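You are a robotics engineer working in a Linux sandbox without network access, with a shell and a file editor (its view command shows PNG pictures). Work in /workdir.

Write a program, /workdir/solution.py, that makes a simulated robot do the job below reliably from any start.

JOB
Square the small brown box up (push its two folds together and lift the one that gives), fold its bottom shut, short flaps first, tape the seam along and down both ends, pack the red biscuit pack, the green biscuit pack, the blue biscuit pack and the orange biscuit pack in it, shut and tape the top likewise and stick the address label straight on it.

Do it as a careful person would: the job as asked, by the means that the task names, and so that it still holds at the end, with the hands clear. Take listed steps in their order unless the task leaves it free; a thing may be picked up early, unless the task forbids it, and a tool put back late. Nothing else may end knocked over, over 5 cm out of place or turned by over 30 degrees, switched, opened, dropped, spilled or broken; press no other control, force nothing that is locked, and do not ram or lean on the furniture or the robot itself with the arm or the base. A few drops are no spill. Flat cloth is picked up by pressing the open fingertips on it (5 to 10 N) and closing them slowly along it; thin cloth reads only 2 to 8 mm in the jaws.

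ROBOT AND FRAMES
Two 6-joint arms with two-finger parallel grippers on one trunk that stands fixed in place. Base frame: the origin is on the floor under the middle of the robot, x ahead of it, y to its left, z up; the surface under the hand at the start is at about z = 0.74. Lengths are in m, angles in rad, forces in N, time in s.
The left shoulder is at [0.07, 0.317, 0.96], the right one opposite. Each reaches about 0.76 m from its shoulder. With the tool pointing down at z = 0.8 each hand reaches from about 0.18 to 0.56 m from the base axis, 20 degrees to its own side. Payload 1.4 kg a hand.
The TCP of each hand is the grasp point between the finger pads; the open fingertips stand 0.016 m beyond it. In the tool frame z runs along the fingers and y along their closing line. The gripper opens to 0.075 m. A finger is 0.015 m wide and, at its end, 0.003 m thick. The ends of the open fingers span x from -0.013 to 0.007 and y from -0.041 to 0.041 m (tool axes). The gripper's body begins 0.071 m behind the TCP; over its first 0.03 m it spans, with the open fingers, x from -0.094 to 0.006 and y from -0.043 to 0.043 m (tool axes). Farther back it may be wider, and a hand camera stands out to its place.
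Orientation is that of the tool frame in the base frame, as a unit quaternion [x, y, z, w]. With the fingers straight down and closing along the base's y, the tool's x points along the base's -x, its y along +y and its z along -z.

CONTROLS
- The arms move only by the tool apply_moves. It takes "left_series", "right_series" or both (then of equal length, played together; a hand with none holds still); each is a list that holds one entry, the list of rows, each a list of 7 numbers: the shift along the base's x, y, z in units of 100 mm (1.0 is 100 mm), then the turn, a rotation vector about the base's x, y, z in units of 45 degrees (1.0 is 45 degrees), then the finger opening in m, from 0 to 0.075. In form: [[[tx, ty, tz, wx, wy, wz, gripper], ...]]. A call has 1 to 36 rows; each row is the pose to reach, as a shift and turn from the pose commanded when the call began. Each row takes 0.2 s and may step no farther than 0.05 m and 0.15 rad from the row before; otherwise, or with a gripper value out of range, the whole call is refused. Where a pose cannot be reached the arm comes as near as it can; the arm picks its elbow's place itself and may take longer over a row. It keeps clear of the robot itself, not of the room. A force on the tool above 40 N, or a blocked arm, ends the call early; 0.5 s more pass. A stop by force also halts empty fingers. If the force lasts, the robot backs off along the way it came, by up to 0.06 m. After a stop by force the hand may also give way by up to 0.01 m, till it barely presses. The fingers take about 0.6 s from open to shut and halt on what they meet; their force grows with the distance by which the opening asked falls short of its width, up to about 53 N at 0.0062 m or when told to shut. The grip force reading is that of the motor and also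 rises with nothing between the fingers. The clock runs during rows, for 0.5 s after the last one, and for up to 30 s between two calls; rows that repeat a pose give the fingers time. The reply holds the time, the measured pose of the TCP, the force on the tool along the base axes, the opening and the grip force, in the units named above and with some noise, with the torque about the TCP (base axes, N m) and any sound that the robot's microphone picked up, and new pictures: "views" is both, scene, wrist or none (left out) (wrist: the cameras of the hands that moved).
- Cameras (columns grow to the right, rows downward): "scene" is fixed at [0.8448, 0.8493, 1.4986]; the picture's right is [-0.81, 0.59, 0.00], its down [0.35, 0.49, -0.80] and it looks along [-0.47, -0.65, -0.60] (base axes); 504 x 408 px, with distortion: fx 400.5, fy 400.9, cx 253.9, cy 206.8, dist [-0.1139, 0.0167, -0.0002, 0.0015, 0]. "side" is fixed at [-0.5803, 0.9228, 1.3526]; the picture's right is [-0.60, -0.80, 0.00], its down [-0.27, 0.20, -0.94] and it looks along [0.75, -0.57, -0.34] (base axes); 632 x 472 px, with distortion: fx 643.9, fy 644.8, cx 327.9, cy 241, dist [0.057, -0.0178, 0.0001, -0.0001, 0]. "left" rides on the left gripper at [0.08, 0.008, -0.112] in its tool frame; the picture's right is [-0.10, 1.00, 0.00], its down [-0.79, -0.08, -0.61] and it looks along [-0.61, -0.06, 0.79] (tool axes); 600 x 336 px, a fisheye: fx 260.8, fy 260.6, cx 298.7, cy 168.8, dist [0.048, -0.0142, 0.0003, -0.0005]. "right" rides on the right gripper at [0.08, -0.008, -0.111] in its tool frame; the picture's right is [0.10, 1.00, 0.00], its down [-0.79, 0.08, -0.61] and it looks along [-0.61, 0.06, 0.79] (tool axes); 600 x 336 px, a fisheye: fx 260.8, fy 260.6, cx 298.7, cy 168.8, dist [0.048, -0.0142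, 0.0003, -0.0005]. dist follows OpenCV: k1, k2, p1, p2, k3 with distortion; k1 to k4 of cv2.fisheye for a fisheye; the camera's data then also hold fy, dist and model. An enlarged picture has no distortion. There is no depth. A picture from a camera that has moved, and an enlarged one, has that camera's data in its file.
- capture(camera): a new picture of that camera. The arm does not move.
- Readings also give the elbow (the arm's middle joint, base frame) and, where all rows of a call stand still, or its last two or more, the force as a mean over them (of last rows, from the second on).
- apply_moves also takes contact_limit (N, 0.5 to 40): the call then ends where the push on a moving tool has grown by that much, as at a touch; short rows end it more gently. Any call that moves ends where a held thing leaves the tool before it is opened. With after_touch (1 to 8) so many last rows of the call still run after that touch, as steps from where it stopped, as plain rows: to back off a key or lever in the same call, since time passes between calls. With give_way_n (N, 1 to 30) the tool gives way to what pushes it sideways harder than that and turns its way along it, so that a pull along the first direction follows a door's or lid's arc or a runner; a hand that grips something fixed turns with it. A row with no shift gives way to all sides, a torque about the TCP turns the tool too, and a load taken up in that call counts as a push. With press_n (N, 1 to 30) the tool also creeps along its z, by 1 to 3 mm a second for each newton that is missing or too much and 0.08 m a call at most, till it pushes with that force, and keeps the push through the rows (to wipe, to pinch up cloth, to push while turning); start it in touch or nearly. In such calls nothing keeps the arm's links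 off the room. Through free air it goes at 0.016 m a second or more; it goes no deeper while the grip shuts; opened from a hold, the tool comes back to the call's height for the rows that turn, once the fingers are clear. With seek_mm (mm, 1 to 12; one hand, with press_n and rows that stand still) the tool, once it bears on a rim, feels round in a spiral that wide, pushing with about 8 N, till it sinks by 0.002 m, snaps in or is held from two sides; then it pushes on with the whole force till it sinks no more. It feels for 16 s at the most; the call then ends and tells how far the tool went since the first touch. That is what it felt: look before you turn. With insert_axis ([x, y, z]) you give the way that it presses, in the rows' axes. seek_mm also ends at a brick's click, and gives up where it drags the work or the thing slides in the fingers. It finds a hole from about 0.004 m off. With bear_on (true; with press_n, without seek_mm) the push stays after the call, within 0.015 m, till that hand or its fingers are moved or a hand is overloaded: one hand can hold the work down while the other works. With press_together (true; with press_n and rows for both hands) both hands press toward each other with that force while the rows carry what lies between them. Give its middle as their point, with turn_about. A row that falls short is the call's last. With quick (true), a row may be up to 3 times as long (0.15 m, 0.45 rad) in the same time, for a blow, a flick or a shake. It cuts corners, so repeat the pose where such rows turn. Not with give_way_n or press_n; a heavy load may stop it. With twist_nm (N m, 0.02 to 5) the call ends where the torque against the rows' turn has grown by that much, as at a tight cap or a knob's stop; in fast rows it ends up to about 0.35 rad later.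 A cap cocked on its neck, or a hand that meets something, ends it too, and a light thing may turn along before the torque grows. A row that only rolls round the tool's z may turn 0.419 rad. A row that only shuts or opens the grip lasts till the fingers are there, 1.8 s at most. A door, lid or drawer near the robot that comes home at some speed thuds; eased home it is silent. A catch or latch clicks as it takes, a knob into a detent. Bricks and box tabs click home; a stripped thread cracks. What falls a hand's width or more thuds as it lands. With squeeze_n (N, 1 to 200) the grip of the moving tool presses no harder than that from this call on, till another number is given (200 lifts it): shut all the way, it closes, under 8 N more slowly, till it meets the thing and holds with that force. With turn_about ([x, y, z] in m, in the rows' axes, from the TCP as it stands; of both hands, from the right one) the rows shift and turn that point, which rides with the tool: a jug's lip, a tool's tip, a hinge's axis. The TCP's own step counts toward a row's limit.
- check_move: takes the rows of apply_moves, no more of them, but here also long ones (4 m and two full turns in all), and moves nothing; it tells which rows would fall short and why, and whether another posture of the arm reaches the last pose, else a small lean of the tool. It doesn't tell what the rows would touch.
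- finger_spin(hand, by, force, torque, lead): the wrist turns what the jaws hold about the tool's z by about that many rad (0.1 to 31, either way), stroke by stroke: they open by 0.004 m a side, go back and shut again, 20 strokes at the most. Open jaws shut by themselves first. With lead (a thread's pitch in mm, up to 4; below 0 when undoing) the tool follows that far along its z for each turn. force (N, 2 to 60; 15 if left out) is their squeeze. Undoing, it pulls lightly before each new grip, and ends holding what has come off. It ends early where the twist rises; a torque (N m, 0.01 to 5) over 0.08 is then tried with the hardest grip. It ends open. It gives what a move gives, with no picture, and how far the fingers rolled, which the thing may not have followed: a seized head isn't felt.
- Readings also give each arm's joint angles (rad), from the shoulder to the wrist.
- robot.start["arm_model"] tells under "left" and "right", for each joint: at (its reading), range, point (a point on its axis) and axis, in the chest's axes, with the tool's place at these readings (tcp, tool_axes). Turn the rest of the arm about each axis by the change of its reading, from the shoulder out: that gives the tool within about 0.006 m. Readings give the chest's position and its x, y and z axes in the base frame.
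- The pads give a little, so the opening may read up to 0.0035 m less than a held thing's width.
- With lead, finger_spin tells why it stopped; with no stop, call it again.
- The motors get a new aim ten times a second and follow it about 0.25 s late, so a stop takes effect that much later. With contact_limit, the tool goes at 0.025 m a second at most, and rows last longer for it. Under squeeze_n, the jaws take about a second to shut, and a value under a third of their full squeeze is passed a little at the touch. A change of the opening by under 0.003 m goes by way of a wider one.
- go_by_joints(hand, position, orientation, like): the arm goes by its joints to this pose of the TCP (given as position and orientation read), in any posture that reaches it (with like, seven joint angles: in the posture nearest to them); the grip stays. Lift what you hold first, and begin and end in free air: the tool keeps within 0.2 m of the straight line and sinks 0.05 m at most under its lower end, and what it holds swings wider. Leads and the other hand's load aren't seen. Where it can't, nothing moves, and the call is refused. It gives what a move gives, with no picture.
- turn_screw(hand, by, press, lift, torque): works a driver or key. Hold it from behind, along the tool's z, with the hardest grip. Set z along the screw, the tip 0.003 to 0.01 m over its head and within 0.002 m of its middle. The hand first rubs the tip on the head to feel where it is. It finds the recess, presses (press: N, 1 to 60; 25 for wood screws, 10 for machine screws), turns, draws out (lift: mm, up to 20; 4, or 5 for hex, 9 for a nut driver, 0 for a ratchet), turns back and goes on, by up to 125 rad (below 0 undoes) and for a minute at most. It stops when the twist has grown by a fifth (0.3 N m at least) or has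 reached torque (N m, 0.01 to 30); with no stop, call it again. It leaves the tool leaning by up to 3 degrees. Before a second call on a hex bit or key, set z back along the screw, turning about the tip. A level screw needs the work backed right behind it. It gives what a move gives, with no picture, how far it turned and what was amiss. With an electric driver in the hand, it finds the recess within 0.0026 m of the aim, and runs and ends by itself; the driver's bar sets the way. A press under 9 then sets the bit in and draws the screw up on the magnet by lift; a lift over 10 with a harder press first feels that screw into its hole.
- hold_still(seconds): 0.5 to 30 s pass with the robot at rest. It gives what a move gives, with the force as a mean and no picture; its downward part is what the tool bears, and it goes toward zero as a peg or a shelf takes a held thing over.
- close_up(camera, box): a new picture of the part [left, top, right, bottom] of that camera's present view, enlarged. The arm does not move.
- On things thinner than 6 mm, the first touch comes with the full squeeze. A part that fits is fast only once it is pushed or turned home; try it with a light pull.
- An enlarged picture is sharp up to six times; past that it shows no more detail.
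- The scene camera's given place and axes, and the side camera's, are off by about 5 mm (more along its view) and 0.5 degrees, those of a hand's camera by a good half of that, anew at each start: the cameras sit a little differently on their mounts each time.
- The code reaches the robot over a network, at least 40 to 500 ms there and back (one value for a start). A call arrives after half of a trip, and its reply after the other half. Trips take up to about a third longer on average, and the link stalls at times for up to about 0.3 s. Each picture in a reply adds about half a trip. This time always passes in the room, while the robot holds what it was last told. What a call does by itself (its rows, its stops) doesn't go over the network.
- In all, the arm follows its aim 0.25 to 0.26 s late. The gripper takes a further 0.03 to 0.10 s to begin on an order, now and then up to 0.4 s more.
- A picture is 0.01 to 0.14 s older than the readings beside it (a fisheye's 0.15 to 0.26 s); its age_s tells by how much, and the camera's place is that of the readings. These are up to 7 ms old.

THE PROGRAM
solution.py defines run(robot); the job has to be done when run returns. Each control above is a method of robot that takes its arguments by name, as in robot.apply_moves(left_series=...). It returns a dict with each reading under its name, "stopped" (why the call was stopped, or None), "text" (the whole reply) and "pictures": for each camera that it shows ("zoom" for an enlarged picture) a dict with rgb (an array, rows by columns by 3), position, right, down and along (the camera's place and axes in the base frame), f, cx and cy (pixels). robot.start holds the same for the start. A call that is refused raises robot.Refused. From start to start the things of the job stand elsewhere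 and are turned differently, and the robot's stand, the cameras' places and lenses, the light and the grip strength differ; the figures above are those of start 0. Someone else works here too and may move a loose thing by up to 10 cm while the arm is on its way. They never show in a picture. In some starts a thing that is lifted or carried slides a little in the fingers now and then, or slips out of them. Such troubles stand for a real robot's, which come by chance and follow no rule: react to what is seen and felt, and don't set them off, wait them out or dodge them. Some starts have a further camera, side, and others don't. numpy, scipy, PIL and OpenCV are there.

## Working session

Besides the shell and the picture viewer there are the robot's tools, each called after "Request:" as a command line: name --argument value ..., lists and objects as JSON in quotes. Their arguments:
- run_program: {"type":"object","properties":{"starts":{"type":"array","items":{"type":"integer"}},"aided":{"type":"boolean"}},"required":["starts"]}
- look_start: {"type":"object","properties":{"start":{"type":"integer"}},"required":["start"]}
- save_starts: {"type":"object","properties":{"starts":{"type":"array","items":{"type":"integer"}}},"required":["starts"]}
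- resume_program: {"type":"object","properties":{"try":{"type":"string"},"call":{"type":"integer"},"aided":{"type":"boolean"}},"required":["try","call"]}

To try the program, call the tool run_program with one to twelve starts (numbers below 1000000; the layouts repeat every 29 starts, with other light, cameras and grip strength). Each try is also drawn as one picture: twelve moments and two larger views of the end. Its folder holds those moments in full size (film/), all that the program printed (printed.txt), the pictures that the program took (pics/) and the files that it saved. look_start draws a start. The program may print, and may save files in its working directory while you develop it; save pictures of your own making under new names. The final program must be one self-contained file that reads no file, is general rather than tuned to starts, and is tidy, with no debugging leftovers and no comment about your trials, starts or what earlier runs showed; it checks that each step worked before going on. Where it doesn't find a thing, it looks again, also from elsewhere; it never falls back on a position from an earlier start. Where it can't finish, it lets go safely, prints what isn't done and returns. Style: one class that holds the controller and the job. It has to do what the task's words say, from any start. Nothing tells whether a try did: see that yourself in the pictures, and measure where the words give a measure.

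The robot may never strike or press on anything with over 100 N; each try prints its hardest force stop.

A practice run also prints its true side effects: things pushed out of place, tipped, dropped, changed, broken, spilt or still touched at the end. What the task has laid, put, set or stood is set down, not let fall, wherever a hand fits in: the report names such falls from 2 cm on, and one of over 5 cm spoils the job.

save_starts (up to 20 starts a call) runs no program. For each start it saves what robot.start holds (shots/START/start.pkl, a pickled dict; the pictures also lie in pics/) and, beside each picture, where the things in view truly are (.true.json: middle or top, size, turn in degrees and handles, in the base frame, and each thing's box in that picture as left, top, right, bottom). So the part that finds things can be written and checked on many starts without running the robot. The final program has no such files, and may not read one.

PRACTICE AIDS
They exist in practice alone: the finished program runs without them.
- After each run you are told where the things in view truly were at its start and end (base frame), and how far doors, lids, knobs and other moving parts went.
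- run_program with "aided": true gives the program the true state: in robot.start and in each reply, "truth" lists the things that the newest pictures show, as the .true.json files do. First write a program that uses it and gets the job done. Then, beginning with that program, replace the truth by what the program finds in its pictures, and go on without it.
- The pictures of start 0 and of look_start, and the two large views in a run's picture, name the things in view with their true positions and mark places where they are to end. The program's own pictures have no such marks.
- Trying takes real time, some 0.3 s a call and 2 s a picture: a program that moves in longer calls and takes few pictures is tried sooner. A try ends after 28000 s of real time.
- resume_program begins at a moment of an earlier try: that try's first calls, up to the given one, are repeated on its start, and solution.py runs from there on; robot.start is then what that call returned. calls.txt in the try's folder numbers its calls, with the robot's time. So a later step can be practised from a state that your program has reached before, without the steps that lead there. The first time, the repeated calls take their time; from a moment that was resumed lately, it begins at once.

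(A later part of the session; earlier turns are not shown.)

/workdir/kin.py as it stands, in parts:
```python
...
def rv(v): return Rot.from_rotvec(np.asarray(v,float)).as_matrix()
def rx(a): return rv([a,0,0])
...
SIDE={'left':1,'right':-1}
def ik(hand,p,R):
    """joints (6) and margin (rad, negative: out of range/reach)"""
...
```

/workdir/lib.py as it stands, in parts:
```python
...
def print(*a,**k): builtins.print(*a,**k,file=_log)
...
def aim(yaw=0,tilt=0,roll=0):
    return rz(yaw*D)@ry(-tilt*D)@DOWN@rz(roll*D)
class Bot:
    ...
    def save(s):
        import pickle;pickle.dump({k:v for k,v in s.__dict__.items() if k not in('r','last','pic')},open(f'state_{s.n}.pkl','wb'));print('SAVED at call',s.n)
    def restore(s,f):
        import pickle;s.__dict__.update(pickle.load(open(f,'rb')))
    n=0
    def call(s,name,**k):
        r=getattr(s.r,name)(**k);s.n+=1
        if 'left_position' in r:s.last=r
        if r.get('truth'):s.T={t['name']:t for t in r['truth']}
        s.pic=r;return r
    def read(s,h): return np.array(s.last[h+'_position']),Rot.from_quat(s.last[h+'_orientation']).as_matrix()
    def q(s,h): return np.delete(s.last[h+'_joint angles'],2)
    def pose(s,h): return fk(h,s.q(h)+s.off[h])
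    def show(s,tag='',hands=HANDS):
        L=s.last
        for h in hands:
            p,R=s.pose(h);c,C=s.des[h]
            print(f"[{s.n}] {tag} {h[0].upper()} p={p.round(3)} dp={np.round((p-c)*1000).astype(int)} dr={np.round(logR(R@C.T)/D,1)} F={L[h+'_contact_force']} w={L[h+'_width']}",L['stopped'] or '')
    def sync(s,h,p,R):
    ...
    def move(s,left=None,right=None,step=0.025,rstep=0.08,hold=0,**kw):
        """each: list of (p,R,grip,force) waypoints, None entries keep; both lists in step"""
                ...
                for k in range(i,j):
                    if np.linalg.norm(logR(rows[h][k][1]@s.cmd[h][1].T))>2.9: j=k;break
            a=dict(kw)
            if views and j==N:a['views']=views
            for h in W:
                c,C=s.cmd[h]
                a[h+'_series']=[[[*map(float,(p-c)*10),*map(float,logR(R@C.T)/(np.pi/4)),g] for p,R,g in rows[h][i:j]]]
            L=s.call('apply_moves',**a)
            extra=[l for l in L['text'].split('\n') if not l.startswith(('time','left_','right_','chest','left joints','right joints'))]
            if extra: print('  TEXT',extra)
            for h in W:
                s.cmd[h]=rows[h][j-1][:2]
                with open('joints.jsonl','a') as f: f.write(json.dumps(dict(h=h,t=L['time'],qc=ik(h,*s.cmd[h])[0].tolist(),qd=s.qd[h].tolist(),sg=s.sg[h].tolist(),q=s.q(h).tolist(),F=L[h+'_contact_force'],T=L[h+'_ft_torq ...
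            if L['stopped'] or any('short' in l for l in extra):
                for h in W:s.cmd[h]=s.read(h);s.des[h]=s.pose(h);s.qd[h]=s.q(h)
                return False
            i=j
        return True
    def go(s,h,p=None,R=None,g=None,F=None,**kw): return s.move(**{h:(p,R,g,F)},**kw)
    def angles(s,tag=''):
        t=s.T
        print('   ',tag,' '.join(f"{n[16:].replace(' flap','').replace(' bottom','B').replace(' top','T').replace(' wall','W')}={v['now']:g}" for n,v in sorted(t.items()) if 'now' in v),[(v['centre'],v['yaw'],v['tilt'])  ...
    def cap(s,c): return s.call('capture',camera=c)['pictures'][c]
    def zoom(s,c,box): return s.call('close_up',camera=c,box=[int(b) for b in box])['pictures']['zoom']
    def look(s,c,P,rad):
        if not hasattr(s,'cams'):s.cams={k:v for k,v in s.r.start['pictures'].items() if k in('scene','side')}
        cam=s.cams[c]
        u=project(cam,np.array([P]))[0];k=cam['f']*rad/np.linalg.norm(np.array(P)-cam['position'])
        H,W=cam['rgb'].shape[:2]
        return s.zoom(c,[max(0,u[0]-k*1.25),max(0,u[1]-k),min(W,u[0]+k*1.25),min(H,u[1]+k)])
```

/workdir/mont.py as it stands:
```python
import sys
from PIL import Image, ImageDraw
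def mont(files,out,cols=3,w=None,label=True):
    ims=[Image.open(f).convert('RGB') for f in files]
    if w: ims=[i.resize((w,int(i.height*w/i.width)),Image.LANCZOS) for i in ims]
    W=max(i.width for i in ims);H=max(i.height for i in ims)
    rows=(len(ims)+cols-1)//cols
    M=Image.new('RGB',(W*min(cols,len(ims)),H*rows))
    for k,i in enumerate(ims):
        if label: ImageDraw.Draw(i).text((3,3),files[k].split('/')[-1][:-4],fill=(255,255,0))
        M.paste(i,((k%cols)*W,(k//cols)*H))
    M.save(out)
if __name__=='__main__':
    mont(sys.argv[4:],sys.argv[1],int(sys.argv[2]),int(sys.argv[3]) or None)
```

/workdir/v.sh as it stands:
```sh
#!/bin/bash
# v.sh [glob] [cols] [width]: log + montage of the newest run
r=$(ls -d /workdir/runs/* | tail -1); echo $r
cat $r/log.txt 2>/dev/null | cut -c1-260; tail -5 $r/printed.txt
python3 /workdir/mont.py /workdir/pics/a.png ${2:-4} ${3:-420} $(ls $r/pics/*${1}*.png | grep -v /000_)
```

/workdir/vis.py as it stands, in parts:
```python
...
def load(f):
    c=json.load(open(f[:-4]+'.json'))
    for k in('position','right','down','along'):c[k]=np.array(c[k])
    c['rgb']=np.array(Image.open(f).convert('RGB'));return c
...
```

View /workdir/start0/pics/000_scene.png

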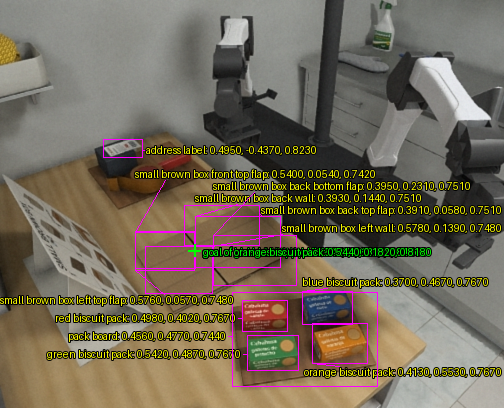

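```bash
cd /workdir && cat runs/012_start1/log.txt | cut -c1-260; cat runs/011_start1/solution.py; cat shots/1/pics/*scene*.true.json 2>/dev/null | head -150; ls shots/1 shots/1/pics; ls pics
```

```text
tilts -22 10 0.7554705601036713 0.748935039544442
[14] F8 L p=[0.419 0.195 0.757] dp=[-5 -5  1] dr=[-0.9  0.8  0.3] F=[-5.8, 5.7, 2.2] w=0.0 
[14] F8 R p=[ 0.422 -0.19   0.75 ] dp=[-2 -1  1] dr=[-1.3  0.5 -0.5] F=[-7.2, -8.1, 2.7] w=0.0 
    {'left wall': 2.0, 'back wall': 178.0}
[16] F16 L p=[0.419 0.193 0.757] dp=[-5 -7  2] dr=[-1.3  0.7  0.2] F=[-1.4, 13.4, 1.8] w=0.0 
[16] F16 R p=[ 0.423 -0.187  0.751] dp=[-1  2  2] dr=[-0.9  0.3 -0.5] F=[-7.2, -15.7, 3.3] w=0.0 
    {'left wall': 2.0, 'back wall': 178.0}
[18] F24 L p=[0.419 0.19  0.758] dp=[ -5 -10   2] dr=[-1.6  0.8  0. ] F=[-3.8, 20.8, 1.6] w=0.0 
[18] F24 R p=[ 0.423 -0.184  0.751] dp=[-1  5  2] dr=[-0.6  0.2 -0.4] F=[-4.3, -21.9, 2.5] w=0.0 
    {'left wall': 2.0, 'back wall': 178.0}
    lift backT=0 backW=173.1 leftB=0 leftT=0 leftW=6.9 rightB=-0 rightT=-0 rightW=6.9 [([0.425, 0.078, 0.742], -90.0, 0)]
tilts -22 -3 0.7554084376725881 0.7487874993125686
[30] F8 L p=[0.42  0.202 0.757] dp=[-3 -4  1] dr=[-1.4  0.4 -0.6] F=[-1.7, 3.9, 2.1] w=0.0 
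[30] F8 R p=[ 0.421 -0.182  0.749] dp=[-2 -3  1] dr=[-1.4  0.4 -0.3] F=[-8.0, -12.0, 1.9] w=0.0 
    {'right wall': 2.0, 'left wall': 2.0, 'back wall': 178.0}
[32] F16 L p=[0.42  0.2   0.757] dp=[-3 -6  2] dr=[-1.7  0.4 -0.7] F=[-1.7, 10.2, 2.2] w=0.0 
[32] F16 R p=[ 0.422 -0.179  0.75 ] dp=[-1  0  1] dr=[-1.1  0.2 -0.3] F=[-4.1, -16.8, 3.0] w=0.0 
    {'right wall': 2.0, 'left wall': 2.0, 'back wall': 178.0}
[34] F24 L p=[0.42  0.198 0.757] dp=[-3 -8  2] dr=[-2.1  0.3 -0.8] F=[0.0, 17.8, 1.9] w=0.0 
[34] F24 R p=[ 0.423 -0.176  0.75 ] dp=[0 3 1] dr=[-0.7 -0.1 -0.2] F=[-4.4, -24.1, 2.5] w=0.0 
    {'right wall': 2.0, 'left wall': 2.0, 'back wall': 178.0}
  TEXT ['stops so far: 1', 'stopped in row 4 (right hand): the arm was blocked; the commanded pose is now the measured one']
    lift backB=0 backT=0 backW=178 frontB=0 leftB=0 leftT=0 leftW=2 rightB=-0 [([0.424, 0.084, 0.746], -89.0, 2)]
  TEXT ['stops so far: 1']
  TEXT ['stops so far: 1']
  TEXT ['stops so far: 1']
  TEXT ['stops so far: 1']
tilts -35 25 0.7613539195872714 0.74841428195206
  TEXT ['stops so far: 1']
  TEXT ['stops so far: 1']
[46] F8 L p=[0.437 0.299 0.763] dp=[11 57  1] dr=[10.7 -1.4  3.7] F=[-0.3, 2.1, 11.8] w=0.0 
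[46] F8 R p=[ 0.433 -0.118  0.756] dp=[ 7 36  7] dr=[ 5.7 -1.9  0.4] F=[-3.9, -2.6, 1.6] w=0.0 
    {'left wall': 2.0, 'back wall': 178.0}
  TEXT ['stops so far: 1']
[48] F16 L p=[0.433 0.279 0.763] dp=[ 7 37  1] dr=[ 7.9 -0.9  1.7] F=[0.1, 3.4, 5.7] w=0.0 
[48] F16 R p=[ 0.429 -0.086  0.771] dp=[ 3 68 22] dr=[13.2 -1.4  1.9] F=[-6.3, -2.0, 1.8] w=0.0 
    {'left wall': 2.0, 'back wall': 178.0}
  TEXT ['stops so far: 1']
[50] F24 L p=[0.42  0.249 0.767] dp=[-6  7  6] dr=[1.7 1.9 0.1] F=[-2.2, 0.0, 2.9] w=0.0 
[50] F24 R p=[ 0.422 -0.056  0.785] dp=[-4 98 37] dr=[19.9 -0.4  4. ] F=[-5.2, -2.2, 1.4] w=0.0 
    {'back wall': 178.0, 'left wall': 2.0}
  TEXT ['stops so far: 1']
    lift backB=0 backT=0 backW=178 leftB=0 leftT=0 leftW=2 rightB=-0 rightT=-0 rightW=2 [([0.423, 0.148, 0.742], -85.0, 0)]
  TEXT ['stops so far: 1']
  TEXT ['stops so far: 1']
  TEXT ['stops so far: 1']
  TEXT ['stops so far: 1']
tilts -35 5 0.7612938239425407 0.7494389902760916
  TEXT ['stops so far: 1']
  TEXT ['stops so far: 1']
[62] F8 L p=[0.435 0.343 0.763] dp=[14 60  1] dr=[13.  -2.1  3.2] F=[4.8, 3.6, 13.3] w=0.0 
[62] F8 R p=[ 0.421 -0.085  0.752] dp=[ 0 22  3] dr=[ 2.7 -0.9 -0.1] F=[-4.5, -7.8, 2.5] w=0.0 
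    {'right wall': 2.0, 'back wall': 178.0, 'left wall': 2.0}
  TEXT ['stops so far: 1']
[64] F16 L p=[0.43  0.329 0.763] dp=[ 9 46  2] dr=[10.  -1.1  2.3] F=[-0.7, 2.3, 5.5] w=0.0 
[64] F16 R p=[ 0.422 -0.07   0.755] dp=[ 1 38  6] dr=[ 5.9 -1.1 -0.4] F=[-8.0, -12.2, 1.7] w=0.0 
    {'right wall': 2.0, 'left wall': 2.0, 'back wall': 178.0}
  TEXT ['stops so far: 1']
[66] F24 L p=[0.418 0.302 0.768] dp=[-3 19  7] dr=[4.4 2.3 1.7] F=[0.0, 4.9, 7.5] w=0.0 
[66] F24 R p=[ 0.422 -0.023  0.767] dp=[ 1 85 18] dr=[15.4 -1.6  0.9] F=[-8.6, -11.1, -0.1] w=0.0 
    {'left wall': 2.0, 'right wall': 2.0, 'back wall': 178.0}
  TEXT ['stops so far: 1']
    lift backB=0 backW=178 frontB=0.2 frontT=0.2 leftB=0 leftT=0.1 leftW=2 rightB=-0 rightW=2 [([0.42, 0.252, 0.749], -86.0, 4)]
  TEXT ['stops so far: 1']
  TEXT ['stops so far: 1']
import sys,os
sys.path.insert(0,'/workdir')
from lib import *
def run(robot):
    b=Bot(robot,1)
    b.sync('right',[0.3,-0.3,0.95],aim(0,10));b.sync('left',[0.3,0.3,0.95],aim(0,10))
    b.move(left=[([0.444,0.05,0.82],aim(-20,0)),([0.444,0.05,0.77],)]);b.go('left',F=[0,0,-6]);b.show('press',['left'])
    b.go('left',[0.404,0.085,0.77],step=0.008);b.show('drag',['left']);b.go('left',[0.404,0.085,0.85],F=[0,0,0]);b.cap('scene');b.angles()
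    c=np.array(b.T['small brown box right wall' if 'small brown box right wall' in b.T else 'small brown box left wall']['centre'])
    x=c[0];y0=b.T['small brown box left wall']['centre'][1]+0.075
    RL=rx(-22*D)@aim(0,0);RR=rx(25*D)@aim(0,0)
    yl=y0+0.022;yr=y0-0.37-0.025
    b.move(left=([x,yl,0.85],RL,0),right=([x,yr,0.85],RR,0))
    b.move(left=([x,yl,0.745],RL),right=([x,yr,0.745],RR),step=0.012);b.show('down');b.save()
    zl=b.pose('left')[0][2];zr=b.pose('right')[0][2]
    b.look('scene',[x,0.02,0.8],0.22)
    b.move(left=([x,yl-0.008,zl],RL,None,[0,-1,-2]),right=([x,yr+0.018,zr],RR,None,[0,1,-1]),step=0.006);b.show('touch')
    b.move(left=(None,None,None,[0,-5,-2]),right=(None,None,None,[0,7,-1]),hold=2);b.show('squeeze');b.look('scene',[x,0.02,0.8],0.22);b.angles()
    yp=b.pose('right')[0][1]+0.155
    for a,F in ((10,6),(20,5),(35,4),(50,3),(70,2),(90,2)):
        p=np.array([x,yp-0.155*np.cos(a*D),zr-0.004+0.15*np.sin(a*D)])
        b.go('right',p,RR,F=[0,F,0],step=0.01);b.show(str(a),['right']);b.look('scene',[x,0.02,0.8],0.22);b.angles()
    b.go('right',b.des['right'][0]+[0,-0.1,0.0],F=[0,0,0],step=0.01);b.look('scene',[x,0.02,0.8],0.22);b.angles('released')
{"time_s": 0.0, "things": [{"name": "small brown box", "centre": [0.444, 0.055, 0.742], "size": [0.22, 0.096, 0.004], "yaw": -90.0, "tilt": 0, "foot_top_z": [0.74, 0.743], "box": [198, 236, 255, 269]}, {"name": "red biscuit pack", "centre": [0.437, 0.325, 0.767], "size": [0.098, 0.05, 0.038], "yaw": 93.0, "tilt": 0, "foot_top_z": [0.748, 0.786], "box": [256, 270, 297, 312]}, {"name": "small brown box inside", "top": [0.402, 0.055, 0.818], "size": [0.208, 0.138], "yaw": -90.0}, {"name": "green biscuit pack", "centre": [0.532, 0.337, 0.767], "size": [0.098, 0.05, 0.038], "yaw": 96.0, "tilt": 0, "foot_top_z":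 [0.748, 0.786], "box": [227, 288, 268, 332]}, {"name": "blue biscuit pack", "centre": [0.418, 0.467, 0.767], "size": [0.098, 0.05, 0.038], "yaw": 99.0, "tilt": 0, "foot_top_z": [0.748, 0.786], "box": [295, 303, 341, 348]}, {"name": "orange biscuit pack", "centre": [0.513, 0.48, 0.767], "size": [0.098, 0.05, 0.038], "yaw": 102.0, "tilt": 0, "foot_top_z": [0.748, 0.786], "box": [265, 323, 313, 371]}, {"name": "address label", "centre": [0.5, -0.485, 0.823], "size": [0.076, 0.114, 0.0], "yaw": -90.0, "tilt": 0, "foot_top_z": [0.822, 0.824], "box": [109, 135, 148, 152]}, {"name": "small brown box back bottom flap", "centre": [0.358, -0.095, 0.751], "handles": [[0.328, -0.13, 0.751]], "moves": "turns", "axis": [0.0, -1.0, 0.0], "pivot": [0.396, -0.095, 0.751], "now": 0.0, "shut_open": [90.0, 0.0], "box": [194, 182, 248, 224]}, {"name": "small brown box right bottom flap", "centre": [0.362, -0.13, 0.744], "handles": [[0.332, -0.106, 0.744]], "moves": "turns", "axis": [0.0, 1.0, -0.03], "pivot": [0.4, -0.13, 0.744], "now": -0.0, "shut_open": [90.0, 0.0]}, {"name": "small brown box front bottom flap", "centre": [0.358, 0.055, 0.742], "handles": [[0.328, 0.091, 0.742]], "moves": "turns", "axis": [0.0, 1.0, 0.0], "pivot": [0.396, 0.055, 0.742], "now": 0.0, "shut_open": [90.0, 0.0], "box": [227, 217, 276, 255]}, {"name": "small brown box left bottom flap", "centre": [0.362, 0.09, 0.748], "handles": [[0.332, 0.066, 0.749]], "moves": "turns", "axis": [0.0, -1.0, 0.03], "pivot": [0.4, 0.09, 0.748], "now": 0.0, "shut_open": [90.0, 0.0], "box": [227, 217, 275, 255]}, {"name": "small brown box back wall", "centre": [0.445, -0.095, 0.751], "moves": "turns", "axis": [-1.0, 0.0, 0.0], "pivot": [0.445, -0.205, 0.749], "now": 178.0, "shut_open": [90.0, 0.0], "box": [166, 189, 227, 237]}, {"name":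 "small brown box left wall", "centre": [0.444, 0.09, 0.748], "moves": "turns", "axis": [-1.0, 0.0, 0.0], "pivot": [0.444, 0.015, 0.749], "now": 2.0, "shut_open": [90.0, 0.0], "box": [200, 225, 254, 268]}, {"name": "small brown box back top flap", "centre": [0.531, -0.095, 0.751], "handles": [[0.561, -0.095, 0.751]], "moves": "turns", "axis": [0.0, 1.0, 0.0], "pivot": [0.493, -0.095, 0.751], "now": 0.0, "shut_open": [90.0, 0.0], "box": [145, 199, 198, 245]}, {"name": "small brown box front top flap", "centre": [0.531, 0.055, 0.742], "handles": [[0.561, 0.055, 0.742]], "moves": "turns", "axis": [0.0, -1.0, 0.0], "pivot": [0.493, 0.055, 0.742], "now": 0.0, "shut_open": [90.0, 0.0], "box": [165, 235, 224, 279]}, {"name": "small brown box left top flap", "centre": [0.527, 0.09, 0.748], "handles": [[0.557, 0.09, 0.748]], "moves": "turns", "axis": [0.0, 1.0, -0.03], "pivot": [0.489, 0.09, 0.748], "now": 0.0, "shut_open": [90.0, 0.0], "box": [177, 236, 226, 278]}]}shots/1:
pics
start.pkl

shots/1/pics:
000_left.json
000_left.png
000_left.true.json
000_right.json
000_right.png
000_right.true.json
000_scene.json
000_scene.png
000_scene.true.json
000_side.json
000_side.png
000_side.true.json
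a.png
b.png
m_scene.png
```

```bash
cd /workdir && python3 - <<'E'
s=open('lib.py').read()
s=s.replace("('time','left_','right_','chest','left joints','right joints')","('time','left_','right_','chest','left joints','right joints','stops so far')")
s=s.replace("for h in W:s.cmd[h]=s.read(h);s.des[h]=s.pose(h);s.qd[h]=s.q(h)\n","for h in W:s.cmd[h]=s.read(h);s.des[h]=s.pose(h);s.qd[h]=s.q(h);s.force[h]=np.zeros(3);s.sg[h]=np.zeros(6)\n")
open('lib.py','w').write(s)
E
cat > solution.py <<'E'
import sys,os
sys.path.insert(0,'/workdir')
from lib import *
def run(robot):
    b=Bot(robot,1);b.restore('/workdir/runs/011_start1/state_9.pkl')
    tl,tr=-14,10
    b.move(left=(b.des['left'][0]+[0,0.005,0.03],None,None,[0,0,0]),right=(b.des['right'][0]+[0,-0.01,0.03],None,None,[0,0,0]))
    b.cap('scene');y0=b.T['small brown box left wall']['centre'][1]+0.075;x=b.T['small brown box left wall']['centre'][0]
    RL=rx(tl*D)@aim(0,0);RR=rx(tr*D)@aim(0,0)
    yl=y0+0.012-0.016*np.sin(tl*D);yr=y0-0.37-0.018-0.016*np.sin(tr*D)
    b.move(left=[([x,yl,0.78],RL),([x,yl,0.747],RL)],right=[([x,yr,0.78],RR),([x,yr,0.747],RR)],step=0.012)
    zl=b.pose('left')[0][2];zr=b.pose('right')[0][2];print('tilts',tl,tr,zl,zr)
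    b.move(left=([x,yl,zl],RL,None,[0,0,-5]),right=([x,yr+0.02,zr],RR,None,[0,1,-1]),step=0.006)
    F=14
    b.move(left=(None,None,None,[0,-F+2,-6]),right=(None,None,None,[0,F,-1]),hold=2);b.show(f'F{F}');b.cap('scene');b.angles()
    yp=b.pose('right')[0][1]+0.15
    for a,F in ((4,14),(8,14),(14,12),(22,8),(35,5),(50,3),(70,2),(90,1)):
        p=np.array([x,yp-0.15*np.cos(a*D),zr+0.15*np.sin(a*D)])
        b.move(left=(None,None,None,[0,-max(F-2,0),-6]),right=(p,RR,None,[0,F,0]),step=0.007);b.show(str(a));b.look('side',[x,0.02,0.8],0.2);b.angles()
    b.save()
    b.go('right',b.des['right'][0]+[0,-0.1,0.0],F=[0,0,0],step=0.01);b.look('side',[x,0.02,0.8],0.2);b.angles('released')
E
```

```text
(no output)
```

Request:
resume_program --try "011_start1" --call 9 --aided true

```text
start 1: the program crashed; ended at 24 s after 7 calls; force stops 0; side effects: order carton is still touched; order carton right is still touched; order carton back is still touched; order carton left is still touched; picture: runs/013_start1/film.png
truly, at the start (base frame, m): small brown box middle [0.444, 0.055, 0.742], turned -90.0 degrees; red biscuit pack middle [0.437, 0.325, 0.767], turned 93.0 degrees; small brown box inside top [0.402, 0.055, 0.818], turned -90.0 degrees; green biscuit pack middle [0.532, 0.337, 0.767], turned 96.0 degrees; blue biscuit pack middle [0.418, 0.467, 0.767], turned 99.0 degrees; orange biscuit pack middle [0.513, 0.48, 0.767], turned 102.0 degrees; address label middle [0.5, -0.485, 0.823], turned -90.0 degrees; small brown box back bottom flap middle [0.358, -0.095, 0.751], turned to 0.0 degrees (shut 90.0, open 0.0); small brown box right bottom flap middle [0.362, -0.13, 0.744], turned to -0.0 degrees (shut 90.0, open 0.0); small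 brown box front bottom flap middle [0.358, 0.055, 0.742], turned to 0.0 degrees (shut 90.0, open 0.0); small brown box left bottom flap middle [0.362, 0.09, 0.748], turned to 0.0 degrees (shut 90.0, open 0.0); small brown box back wall middle [0.445, -0.095, 0.751], turned to 178.0 degrees (shut 90.0, open 0.0); small brown box left wall middle [0.444, 0.09, 0.748], turned to 2.0 degrees (shut 90.0, open 0.0); small brown box back top flap middle [0.531, -0.095, 0.751], turned to 0.0 degrees (shut 90.0, open 0.0); small brown box front top flap middle [0.531, 0.055, 0.742], turned to 0.0 degrees (shut 90.0, open 0.0); small brown box left top flap middle [0.527, 0.09, 0.748], turned to 0.0 degrees (shut 90.0, open 0.0)
truly, at the end (base frame, m): small brown box middle [0.425, 0.082, 0.743], turned -90.0 degrees; red biscuit pack middle [0.437, 0.325, 0.767], turned 93.0 degrees; small brown box inside top [0.383, 0.083, 0.82], turned -90.0 degrees; green biscuit pack middle [0.532, 0.337, 0.767], turned 96.0 degrees; blue biscuit pack middle [0.418, 0.467, 0.767], turned 99.0 degrees; orange biscuit pack middle [0.513, 0.48, 0.767], turned 102.0 degrees; address label middle [0.5, -0.485, 0.823], turned -90.0 degrees; small brown box right wall middle [0.425, -0.103, 0.748], turned to 2.0 degrees (shut 90.0, open 0.0); small brown box left wall middle [0.425, 0.118, 0.749], turned to 2.0 degrees (shut 90.0, open 0.0); small brown box left bottom flap middle [0.343, 0.118, 0.749], turned to 0.0 degrees (shut 90.0, open 0.0); small brown box back wall middle [0.425, -0.067, 0.754], turned to 178.0 degrees (shut 90.0, open 0.0); small brown box left top flap middle [0.508, 0.117, 0.749], turned to 0.0 degrees (shut 90.0, open 0.0); small brown box right bottom flap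 middle [0.343, -0.103, 0.748], turned to -0.0 degrees (shut 90.0, open 0.0); small brown box back top flap middle [0.512, -0.067, 0.754], turned to 0.0 degrees (shut 90.0, open 0.0); red tape gun middle [0.452, -0.318, 0.777], turned 1.0 degrees; small brown box front bottom flap middle [0.339, 0.082, 0.743], turned to 0.0 degrees (shut 90.0, open 0.0)
truly, parts that move: small brown box back bottom flap turns from 90 (shut) to 0 (open) degrees: 0 at the start, 0 to 0 on the way, 0 at the end; small brown box right bottom flap turns from 90 (shut) to 0 (open) degrees: -0 at the start, -0 to -0 on the way, -0 at the end; small brown box front bottom flap turns from 90 (shut) to 0 (open) degrees: 0 at the start, 0 to 0 on the way, 0 at the end; small brown box left bottom flap turns from 90 (shut) to 0 (open) degrees: 0 at the start, 0 to 0 on the way, 0 at the end; small brown box back wall turns from 90 (shut) to 0 (open) degrees: 178 at the start, 178 to 178 on the way, 178 at the end; small brown box left wall turns from 90 (shut) to 0 (open) degrees: 2 at the start, 2 to 2 on the way, 2 at the end; small brown box back top flap turns from 90 (shut) to 0 (open) degrees: 0 at the start, 0 to 0 on the way, 0 at the end; small brown box front top flap turns from 90 (shut) to 0 (open) degrees: 0 at the start, 0 to 0 on the way, 0 at the end
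Traceback (most recent call last):
  File "solution.py", line 19, in run
    b.move(left=(None,None,None,[0,-max(F-2,0),-6]),right=(p,RR,None,[0,F,0]),step=0.007);b.show(str(a));b.look('side',[x,0.02,0.8],0.2);b.angles()
                                                                                                         ~~~~~~^^^^^^^^^^^^^^^^^^^^^^^^^
  File "/workdir/lib.py", line 112, in look
    cam=s.cams[c]
        ~~~~~~^^^
KeyError: 'side'
```

```bash
cd /workdir && ./v.sh zoom 3 500
```

```text
/workdir/runs/013_start1
tilts -14 10 0.7561244389386903 0.7489655998208181
[14] F14 L p=[0.421 0.195 0.757] dp=[-3 -3  1] dr=[0.3 0.1 0.1] F=[-6.4, 12.1, 1.1] w=0.0 
[14] F14 R p=[ 0.421 -0.184  0.751] dp=[-3  5  2] dr=[-0.4  0.6 -0.4] F=[-4.5, -12.5, 3.3] w=0.0 
     backT=0 backW=178 leftB=0 leftT=0 leftW=2 rightB=-0 rightT=-0 rightW=2 [([0.425, 0.082, 0.742], -90.0, 0)]
[16] 4 L p=[0.42  0.196 0.757] dp=[-4 -2  1] dr=[0.5 0.3 0.1] F=[-6.8, 13.2, 2.1] w=0.0 
[16] 4 R p=[ 0.423 -0.183  0.757] dp=[-1  1 -3] dr=[-0.3  0.3 -0.3] F=[0.2, -13.4, -4.6] w=0.0 
                                                                                                         ~~~~~~^^^^^^^^^^^^^^^^^^^^^^^^^
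  File "/workdir/lib.py", line 112, in look
    cam=s.cams[c]
        ~~~~~~^^^
KeyError: 'side'ls: cannot access '/workdir/runs/013_start1/pics/*zoom*.png': No such file or directory
Traceback (most recent call last):
  File "/workdir/mont.py", line 14, in <module>
    mont(sys.argv[4:],sys.argv[1],int(sys.argv[2]),int(sys.argv[3]) or None)
    ~~~~^^^^^^^^^^^^^^^^^^^^^^^^^^^^^^^^^^^^^^^^^^^^^^^^^^^^^^^^^^^^^^^^^^^^
  File "/workdir/mont.py", line 6, in mont
    W=max(i.width for i in ims);H=max(i.height for i in ims)
ValueError: max() iterable argument is empty
```

View /workdir/pics/a.png

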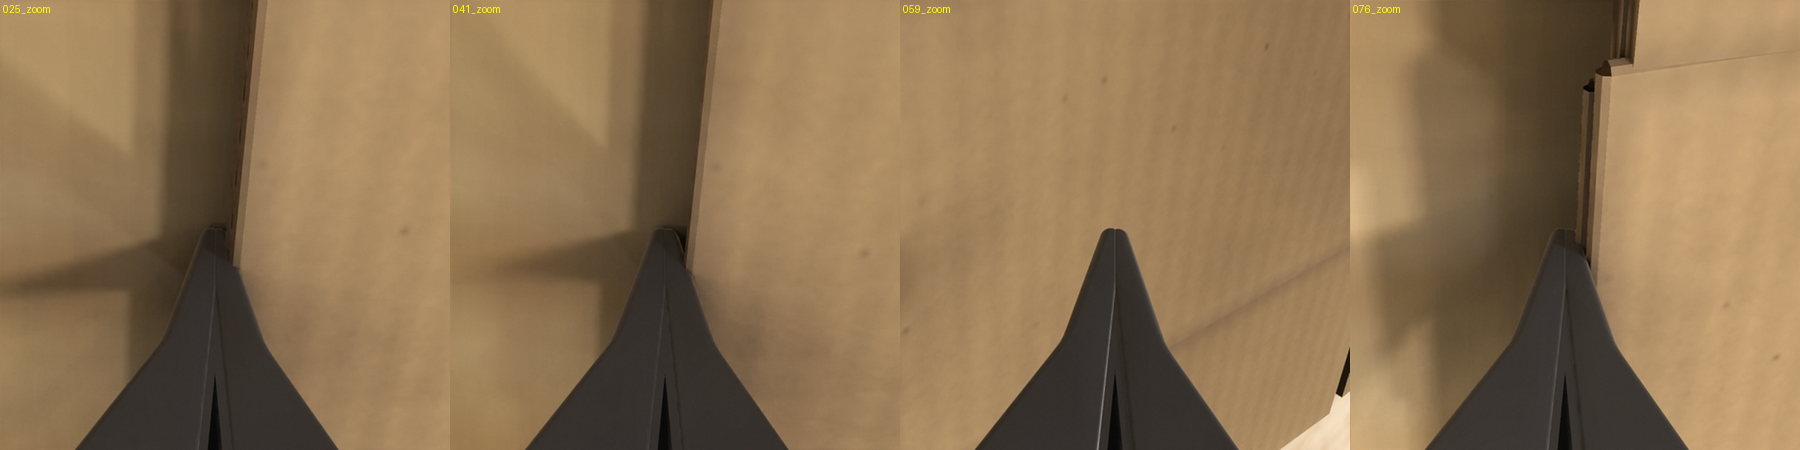

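```bash
cd /workdir && sed -i "s/b.look('side'/b.look('scene'/g" solution.py
```

```text
(no output)
```

Request:
resume_program --try "011_start1" --call 9 --aided true

```text
start 1: the program crashed; ended at 24 s after 7 calls; force stops 0; side effects: order carton is still touched; order carton right is still touched; order carton back is still touched; order carton left is still touched; picture: runs/014_start1/film.png
truly, at the start (base frame, m): small brown box middle [0.444, 0.055, 0.742], turned -90.0 degrees; red biscuit pack middle [0.437, 0.325, 0.767], turned 93.0 degrees; small brown box inside top [0.402, 0.055, 0.818], turned -90.0 degrees; green biscuit pack middle [0.532, 0.337, 0.767], turned 96.0 degrees; blue biscuit pack middle [0.418, 0.467, 0.767], turned 99.0 degrees; orange biscuit pack middle [0.513, 0.48, 0.767], turned 102.0 degrees; address label middle [0.5, -0.485, 0.823], turned -90.0 degrees; small brown box back bottom flap middle [0.358, -0.095, 0.751], turned to 0.0 degrees (shut 90.0, open 0.0); small brown box right bottom flap middle [0.362, -0.13, 0.744], turned to -0.0 degrees (shut 90.0, open 0.0); small brown box front bottom flap middle [0.358, 0.055, 0.742], turned to 0.0 degrees (shut 90.0, open 0.0); small brown box left bottom flap middle [0.362, 0.09, 0.748], turned to 0.0 degrees (shut 90.0, open 0.0); small brown box back wall middle [0.445, -0.095, 0.751], turned to 178.0 degrees (shut 90.0, open 0.0); small brown box left wall middle [0.444, 0.09, 0.748], turned to 2.0 degrees (shut 90.0, open 0.0); small brown box back top flap middle [0.531, -0.095, 0.751], turned to 0.0 degrees (shut 90.0, open 0.0); small brown box front top flap middle [0.531, 0.055, 0.742], turned to 0.0 degrees (shut 90.0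, open 0.0); small brown box left top flap middle [0.527, 0.09, 0.748], turned to 0.0 degrees (shut 90.0, open 0.0)
truly, at the end (base frame, m): small brown box middle [0.426, 0.082, 0.743], turned -90.0 degrees; red biscuit pack middle [0.437, 0.325, 0.767], turned 93.0 degrees; small brown box inside top [0.383, 0.083, 0.82], turned -90.0 degrees; green biscuit pack middle [0.532, 0.337, 0.767], turned 96.0 degrees; blue biscuit pack middle [0.418, 0.467, 0.767], turned 99.0 degrees; orange biscuit pack middle [0.513, 0.48, 0.767], turned 102.0 degrees; address label middle [0.5, -0.485, 0.823], turned -90.0 degrees; small brown box right wall middle [0.426, -0.103, 0.748], turned to 2.0 degrees (shut 90.0, open 0.0); small brown box left wall middle [0.426, 0.118, 0.749], turned to 2.0 degrees (shut 90.0, open 0.0); small brown box left bottom flap middle [0.343, 0.118, 0.749], turned to 0.0 degrees (shut 90.0, open 0.0); small brown box back wall middle [0.426, -0.067, 0.754], turned to 178.0 degrees (shut 90.0, open 0.0); small brown box left top flap middle [0.508, 0.118, 0.749], turned to 0.0 degrees (shut 90.0, open 0.0); small brown box right bottom flap middle [0.343, -0.103, 0.748], turned to -0.0 degrees (shut 90.0, open 0.0); small brown box back top flap middle [0.512, -0.067, 0.754], turned to 0.0 degrees (shut 90.0, open 0.0); red tape gun middle [0.452, -0.319, 0.777], turned 1.0 degrees; small brown box front bottom flap middle [0.339, 0.082, 0.743], turned to 0.0 degrees (shut 90.0, open 0.0)
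truly, parts that move: small brown box back bottom flap turns from 90 (shut) to 0 (open) degrees: 0 at the start, 0 to 0 on the way, 0 at the end; small brown box right bottom flap turns from 90 (shut) to 0 (open) degrees: -0 at the start, -0 to -0 on the way, -0 at the end; small brown box front bottom flap turns from 90 (shut) to 0 (open) degrees: 0 at the start, 0 to 0 on the way, 0 at the end; small brown box left bottom flap turns from 90 (shut) to 0 (open) degrees: 0 at the start, 0 to 0 on the way, 0 at the end; small brown box back wall turns from 90 (shut) to 0 (open) degrees: 178 at the start, 178 to 178 on the way, 178 at the end; small brown box left wall turns from 90 (shut) to 0 (open) degrees: 2 at the start, 2 to 2 on the way, 2 at the end; small brown box back top flap turns from 90 (shut) to 0 (open) degrees: 0 at the start, 0 to 0 on the way, 0 at the end; small brown box front top flap turns from 90 (shut) to 0 (open) degrees: 0 at the start, 0 to 0 on the way, 0 at the end
Traceback (most recent call last):
  File "solution.py", line 19, in run
    b.move(left=(None,None,None,[0,-max(F-2,0),-6]),right=(p,RR,None,[0,F,0]),step=0.007);b.show(str(a));b.look('scene',[x,0.02,0.8],0.2);b.angles()
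                                                                                                         ~~~~~~^^^^^^^^^^^^^^^^^^^^^^^^^^
  File "/workdir/lib.py", line 112, in look
    cam=s.cams[c]
        ~~~~~~^^^
KeyError: 'scene'
```

```bash
cd /workdir && ./v.sh zoom 3 500
```

```text
/workdir/runs/014_start1
tilts -14 10 0.755997075248138 0.7492050484533447
[14] F14 L p=[0.422 0.196 0.757] dp=[-2 -2  1] dr=[0.3 0.1 0.4] F=[-4.1, 12.1, 2.2] w=0.0 
[14] F14 R p=[ 0.421 -0.183  0.75 ] dp=[-3  6  1] dr=[-0.3  0.7 -0.3] F=[-5.4, -12.2, 2.3] w=0.0 
     backT=0 backW=178 leftB=0 leftT=0 leftW=2 rightB=-0 rightT=-0 rightW=2 [([0.425, 0.082, 0.742], -90.0, 0)]
[16] 4 L p=[0.422 0.196 0.757] dp=[-2 -2  1] dr=[0.4 0.1 0.4] F=[-4.4, 13.2, 2.1] w=0.0 
[16] 4 R p=[ 0.423 -0.183  0.757] dp=[-1  0 -3] dr=[-0.2  0.4 -0.3] F=[1.1, -13.8, -4.7] w=0.0 
                                                                                                         ~~~~~~^^^^^^^^^^^^^^^^^^^^^^^^^^
  File "/workdir/lib.py", line 112, in look
    cam=s.cams[c]
        ~~~~~~^^^
KeyError: 'scene'ls: cannot access '/workdir/runs/014_start1/pics/*zoom*.png': No such file or directory
Traceback (most recent call last):
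  File "/workdir/mont.py", line 14, in <module>
    mont(sys.argv[4:],sys.argv[1],int(sys.argv[2]),int(sys.argv[3]) or None)
    ~~~~^^^^^^^^^^^^^^^^^^^^^^^^^^^^^^^^^^^^^^^^^^^^^^^^^^^^^^^^^^^^^^^^^^^^
  File "/workdir/mont.py", line 6, in mont
    W=max(i.width for i in ims);H=max(i.height for i in ims)
ValueError: max() iterable argument is empty
```

View /workdir/pics/a.png

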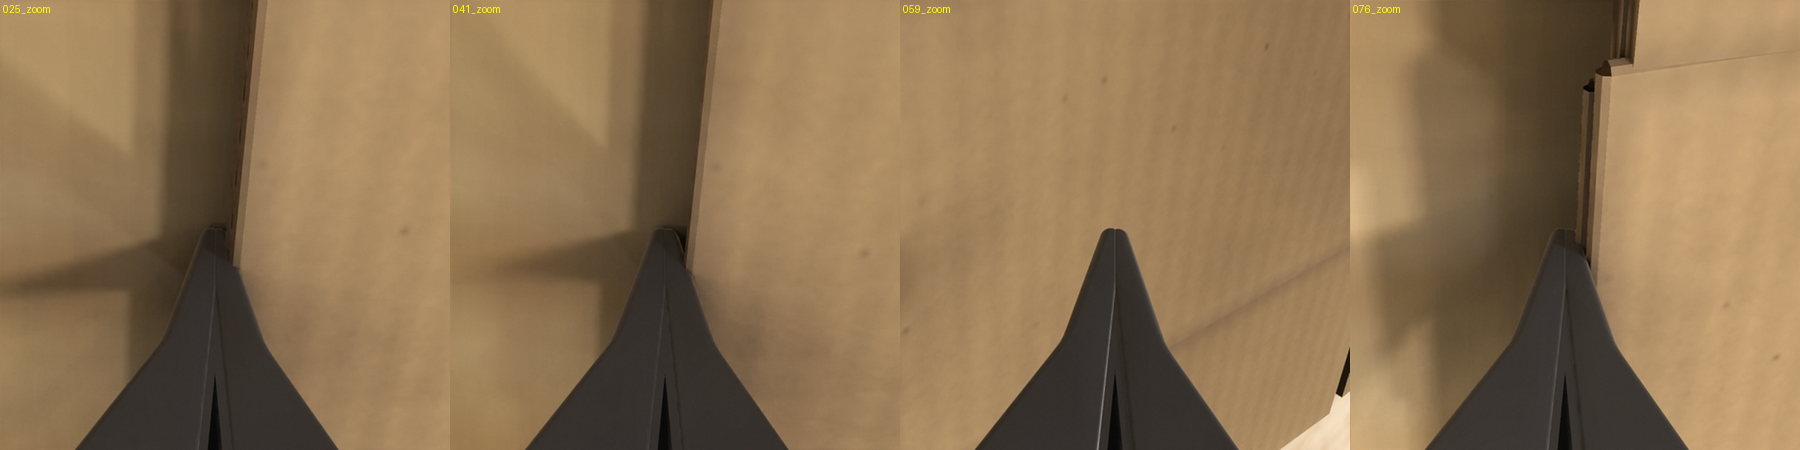

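```bash
cd /workdir && cat > mock.py <<'E'
"""dry run of solution.py: perfect tracking, frozen truth.  usage: mock.py start"""
import sys,os,pickle,json,runpy,numpy as np,shutil
sys.path.insert(0,'/workdir')
from kin import *
class Mock:
    class Refused(Exception):pass
    def __init__(s,n):
        s.start=pickle.load(open(f'/workdir/shots/{n}/start.pkl','rb'));s.truth={}
        for c in ('scene','side','left','right'):
            f=f'/workdir/shots/{n}/pics/000_{c}.true.json'
            if os.path.exists(f): s.truth.update({t['name']:t for t in json.load(open(f))['things']})
        s.start['truth']=list(s.truth.values());s.t=0
        s.cmd={h:(np.array(s.start[h+'_position']),Rot.from_quat(s.start[h+'_orientation']).as_matrix()) for h in SIDE};s.w={h:.075 for h in SIDE}
    def mock_set(s,b):
        s.cmd=dict(b.cmd);s.truth.update(b.T)
    def rep(s,pics=()):
        r=dict(time=s.t,stopped=None,text='time',truth=list(s.truth.values()),pictures={})
        for h in SIDE:
            p,R=s.cmd[h];r.update({h+'_position':p.tolist(),h+'_orientation':Rot.from_matrix(R).as_quat().tolist(),h+'_contact_force':[0,0,0],h+'_ft_torque':[0,0,0],h+'_width':s.w[h],h+'_finger_force':0,h+'_joint angles':np.insert(ik(h,p,R)[0],2,0).tolist()})
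        for c in pics:r['pictures'][c]=s.start['pictures'].get(c,s.start['pictures']['scene'])
        return r
    def apply_moves(s,left_series=None,right_series=None,views=None,**k):
        for h,ser in (('left',left_series),('right',right_series)):
            if ser:
                c,C=s.cmd[h];a=np.array(ser[0]);assert 1<=len(a)<=36
                s.cmd[h]=(c+a[-1,:3]/10,rv(a[-1,3:6]*np.pi/4)@C);s.w[h]=a[-1,6];n=len(a)
        s.t+=.2*n+.5
        return s.rep({'both':('scene','left','right'),'scene':('scene',),'wrist':('left','right')}.get(views,()))
    def go_by_joints(s,hand,position,orientation,**k): s.cmd[hand]=(np.array(position),Rot.from_quat(orientation).as_matrix());return s.rep()
    def capture(s,camera): return s.rep([camera])
    def close_up(s,camera,box): return s.rep(['zoom'])
    def hold_still(s,seconds): s.t+=seconds;return s.rep()
shutil.rmtree('/tmp/mock',ignore_errors=True);os.makedirs('/tmp/mock');os.chdir('/tmp/mock')
m=Mock(int(sys.argv[1]));runpy.run_path('/workdir/'+(sys.argv[2] if len(sys.argv)>2 else 'solution.py'))['run'](m)
L=open('log.txt').read().split('\n')
for i,l in enumerate(L):
    if '!!' in l:print(l,'| before:',next((x[:40] for x in L[i+1:] if '!!' not in x),''))
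print('mock ok, time',round(m.t))
E
python3 - <<'E'
s=open('/workdir/lib.py').read()
s=s.replace("import pickle;s.__dict__.update(pickle.load(open(f,'rb')))","import pickle;s.__dict__.update(pickle.load(open(f,'rb')))\n        if type(s.r).__name__=='Mock':s.r.mock_set(s)")
s=s.replace("if not hasattr(s,'cams'):s.cams={k:v for k,v in s.r.start['pictures'].items() if k in('scene','side')}\n","if not hasattr(s,'cams'):s.cams={}\n        if c not in s.cams:s.cams[c]=s.cap(c)\n")
open('/workdir/lib.py','w').write(s)
E
cat > v.sh <<'E'
#!/bin/bash
r=$(ls -d /workdir/runs/* | tail -1); echo $r
cat $r/log.txt 2>/dev/null | cut -c1-260; tail -5 $r/printed.txt
rm -f /workdir/pics/a.png
f=$(ls $r/pics/*${1}*.png 2>/dev/null| grep -v /000_); [ -n "$f" ] && python3 /workdir/mont.py /workdir/pics/a.png ${2:-4} ${3:-420} $f
E
cat > solution.py <<'E'
import sys,os
sys.path.insert(0,'/workdir')
from lib import *
def run(robot):
    b=Bot(robot,1);b.restore('/workdir/runs/011_start1/state_9.pkl')
    def wall():
        b.cap('scene');return b.T['small brown box left wall']['now'],b.T['small brown box left wall']['centre'][2]
    for tl,tr in ((-22,10),(-22,15),(-15,15),(-15,8),(-8,15),(-8,8),(-15,22),(-30,8),(-30,15)):
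        b.move(left=(b.pose('left')[0]+[0,0.01,0.03],None,None,[0,0,0]),right=(b.pose('right')[0]+[0,-0.01,0.03],None,None,[0,0,0]))
        b.cap('scene');c=b.T['small brown box left wall']['centre'];y0=c[1]+0.075;x=c[0]
        RL=rx(tl*D)@aim(0,0);RR=rx(tr*D)@aim(0,0)
        yl=y0+0.016-0.016*np.sin(tl*D);yr=y0-0.37-0.03-0.016*np.sin(tr*D)
        b.move(left=[([x,yl,0.78],RL),([x,yl,0.747],RL)],right=[([x,yr,0.78],RR),([x,yr,0.747],RR)],step=0.012)
        zl=b.pose('left')[0][2];zr=b.pose('right')[0][2]
        yl=0.19;b.move(left=([x,yl,zl],RL,None,[0,0,0]),right=([x,yl-0.41,zr+0.003],RR),step=0.006)
        yr=yl-0.38
        b.move(left=([x,yl,zl],RL,None,[0,0,-5]),right=([x,yr,zr],RR,None,[0,1,-1]),step=0.006)
        F=12;b.move(left=(None,None,None,[0,-F+1,-6]),right=(None,None,None,[0,F,-1]),hold=1)
        b.go('right',b.des['right'][0]+[0,0,0.025],step=0.006);out=[(F,wall())]
        for F in (16,20,24,28):
            if out[-1][1][0]>4:break
            ok=b.move(left=(None,None,None,[0,-F+1,-6]),right=(None,None,None,[0,F,0]),hold=1);out.append((F,wall()))
            if not ok:break
        print('tilts',tl,tr,out,b.last['left_contact_force'],b.last['right_contact_force'])
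        if ok:
            b.move(left=(None,None,None,[0,-8,-6]),right=(None,None,None,[0,8,0]))
            b.go('right',b.des['right'][0]-[0,0,0.025],step=0.006)
        b.move(left=(None,None,None,[0,0,0]),right=(None,None,None,[0,0,0]))
E
python3 mock.py 1
```

```text
  !! margin left -0.176 [-59.  20.  81.  97.  79. -62.] | before: tilts -22 10 [(12, (2.0, 0.748)), (16, (
  !! margin left -0.142 [-57.  17.  86.  92.  76. -59.] | before: tilts -22 10 [(12, (2.0, 0.748)), (16, (
mock ok, time 169
```

Request:
resume_program --try "011_start1" --call 9 --aided true

```text
start 1: the program ran to its end; ended at 194 s after 163 calls; force stops 1, the hardest at 40 N; side effects: order carton right is still touched; order carton back is still touched; order carton is still touched; picture: runs/015_start1/film.png
truly, at the start (base frame, m): small brown box middle [0.444, 0.055, 0.742], turned -90.0 degrees; red biscuit pack middle [0.437, 0.325, 0.767], turned 93.0 degrees; small brown box inside top [0.402, 0.055, 0.818], turned -90.0 degrees; green biscuit pack middle [0.532, 0.337, 0.767], turned 96.0 degrees; blue biscuit pack middle [0.418, 0.467, 0.767], turned 99.0 degrees; orange biscuit pack middle [0.513, 0.48, 0.767], turned 102.0 degrees; address label middle [0.5, -0.485, 0.823], turned -90.0 degrees; small brown box back bottom flap middle [0.358, -0.095, 0.751], turned to 0.0 degrees (shut 90.0, open 0.0); small brown box right bottom flap middle [0.362, -0.13, 0.744], turned to -0.0 degrees (shut 90.0, open 0.0); small brown box front bottom flap middle [0.358, 0.055, 0.742], turned to 0.0 degrees (shut 90.0, open 0.0); small brown box left bottom flap middle [0.362, 0.09, 0.748], turned to 0.0 degrees (shut 90.0, open 0.0); small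 brown box back wall middle [0.445, -0.095, 0.751], turned to 178.0 degrees (shut 90.0, open 0.0); small brown box left wall middle [0.444, 0.09, 0.748], turned to 2.0 degrees (shut 90.0, open 0.0); small brown box back top flap middle [0.531, -0.095, 0.751], turned to 0.0 degrees (shut 90.0, open 0.0); small brown box front top flap middle [0.531, 0.055, 0.742], turned to 0.0 degrees (shut 90.0, open 0.0); small brown box left top flap middle [0.527, 0.09, 0.748], turned to 0.0 degrees (shut 90.0, open 0.0)
truly, at the end (base frame, m): small brown box middle [0.394, 0.069, 0.744], turned -91.0 degrees; red biscuit pack middle [0.437, 0.325, 0.767], turned 93.0 degrees; small brown box inside top [0.352, 0.068, 0.821], turned -91.0 degrees; green biscuit pack middle [0.532, 0.337, 0.767], turned 96.0 degrees; blue biscuit pack middle [0.418, 0.467, 0.767], turned 99.0 degrees; orange biscuit pack middle [0.513, 0.48, 0.767], turned 102.0 degrees; address label middle [0.5, -0.485, 0.823], turned -90.0 degrees; small brown box left wall middle [0.395, 0.104, 0.751], turned to 2.0 degrees (shut 90.0, open 0.0); small brown box right wall middle [0.39, -0.116, 0.743], turned to 2.0 degrees (shut 90.0, open 0.0); small brown box left top flap middle [0.477, 0.102, 0.751], turned to -0.0 degrees (shut 90.0, open 0.0); small brown box back wall middle [0.391, -0.081, 0.75], turned to 178.0 degrees (shut 90.0, open 0.0); small brown box left bottom flap middle [0.312, 0.106, 0.751], turned to 0.0 degrees (shut 90.0, open 0.0); small brown box back top flap middle [0.477, -0.083, 0.75], turned to 0.0 degrees (shut 90.0, open 0.0); small brown box right bottom flap middle [0.307, -0.114, 0.743], turned to -0.0 degrees (shut 90.0, open 0.0); red tape gun middle [0.452, -0.318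, 0.777], turned 2.0 degrees; small brown box front top flap middle [0.48, 0.067, 0.744], turned to 0.4 degrees (shut 90.0, open 0.0)
truly, parts that move: small brown box back bottom flap turns from 90 (shut) to 0 (open) degrees: 0 at the start, 0 to 0 on the way, 0 at the end; small brown box right bottom flap turns from 90 (shut) to 0 (open) degrees: -0 at the start, -0 to -0 on the way, -0 at the end; small brown box front bottom flap turns from 90 (shut) to 0 (open) degrees: 0 at the start, 0 to 0 on the way, 0 at the end; small brown box left bottom flap turns from 90 (shut) to 0 (open) degrees: 0 at the start, 0 to 0 on the way, 0 at the end; small brown box back wall turns from 90 (shut) to 0 (open) degrees: 178 at the start, 167.4 to 178 on the way, 178 at the end; small brown box left wall turns from 90 (shut) to 0 (open) degrees: 2 at the start, 2 to 12.6 on the way, 2 at the end; small brown box back top flap turns from 90 (shut) to 0 (open) degrees: 0 at the start, 0 to 0 on the way, 0 at the end; small brown box front top flap turns from 90 (shut) to 0 (open) degrees: 0 at the start, 0 to 0.4 on the way, 0.4 at the end
```

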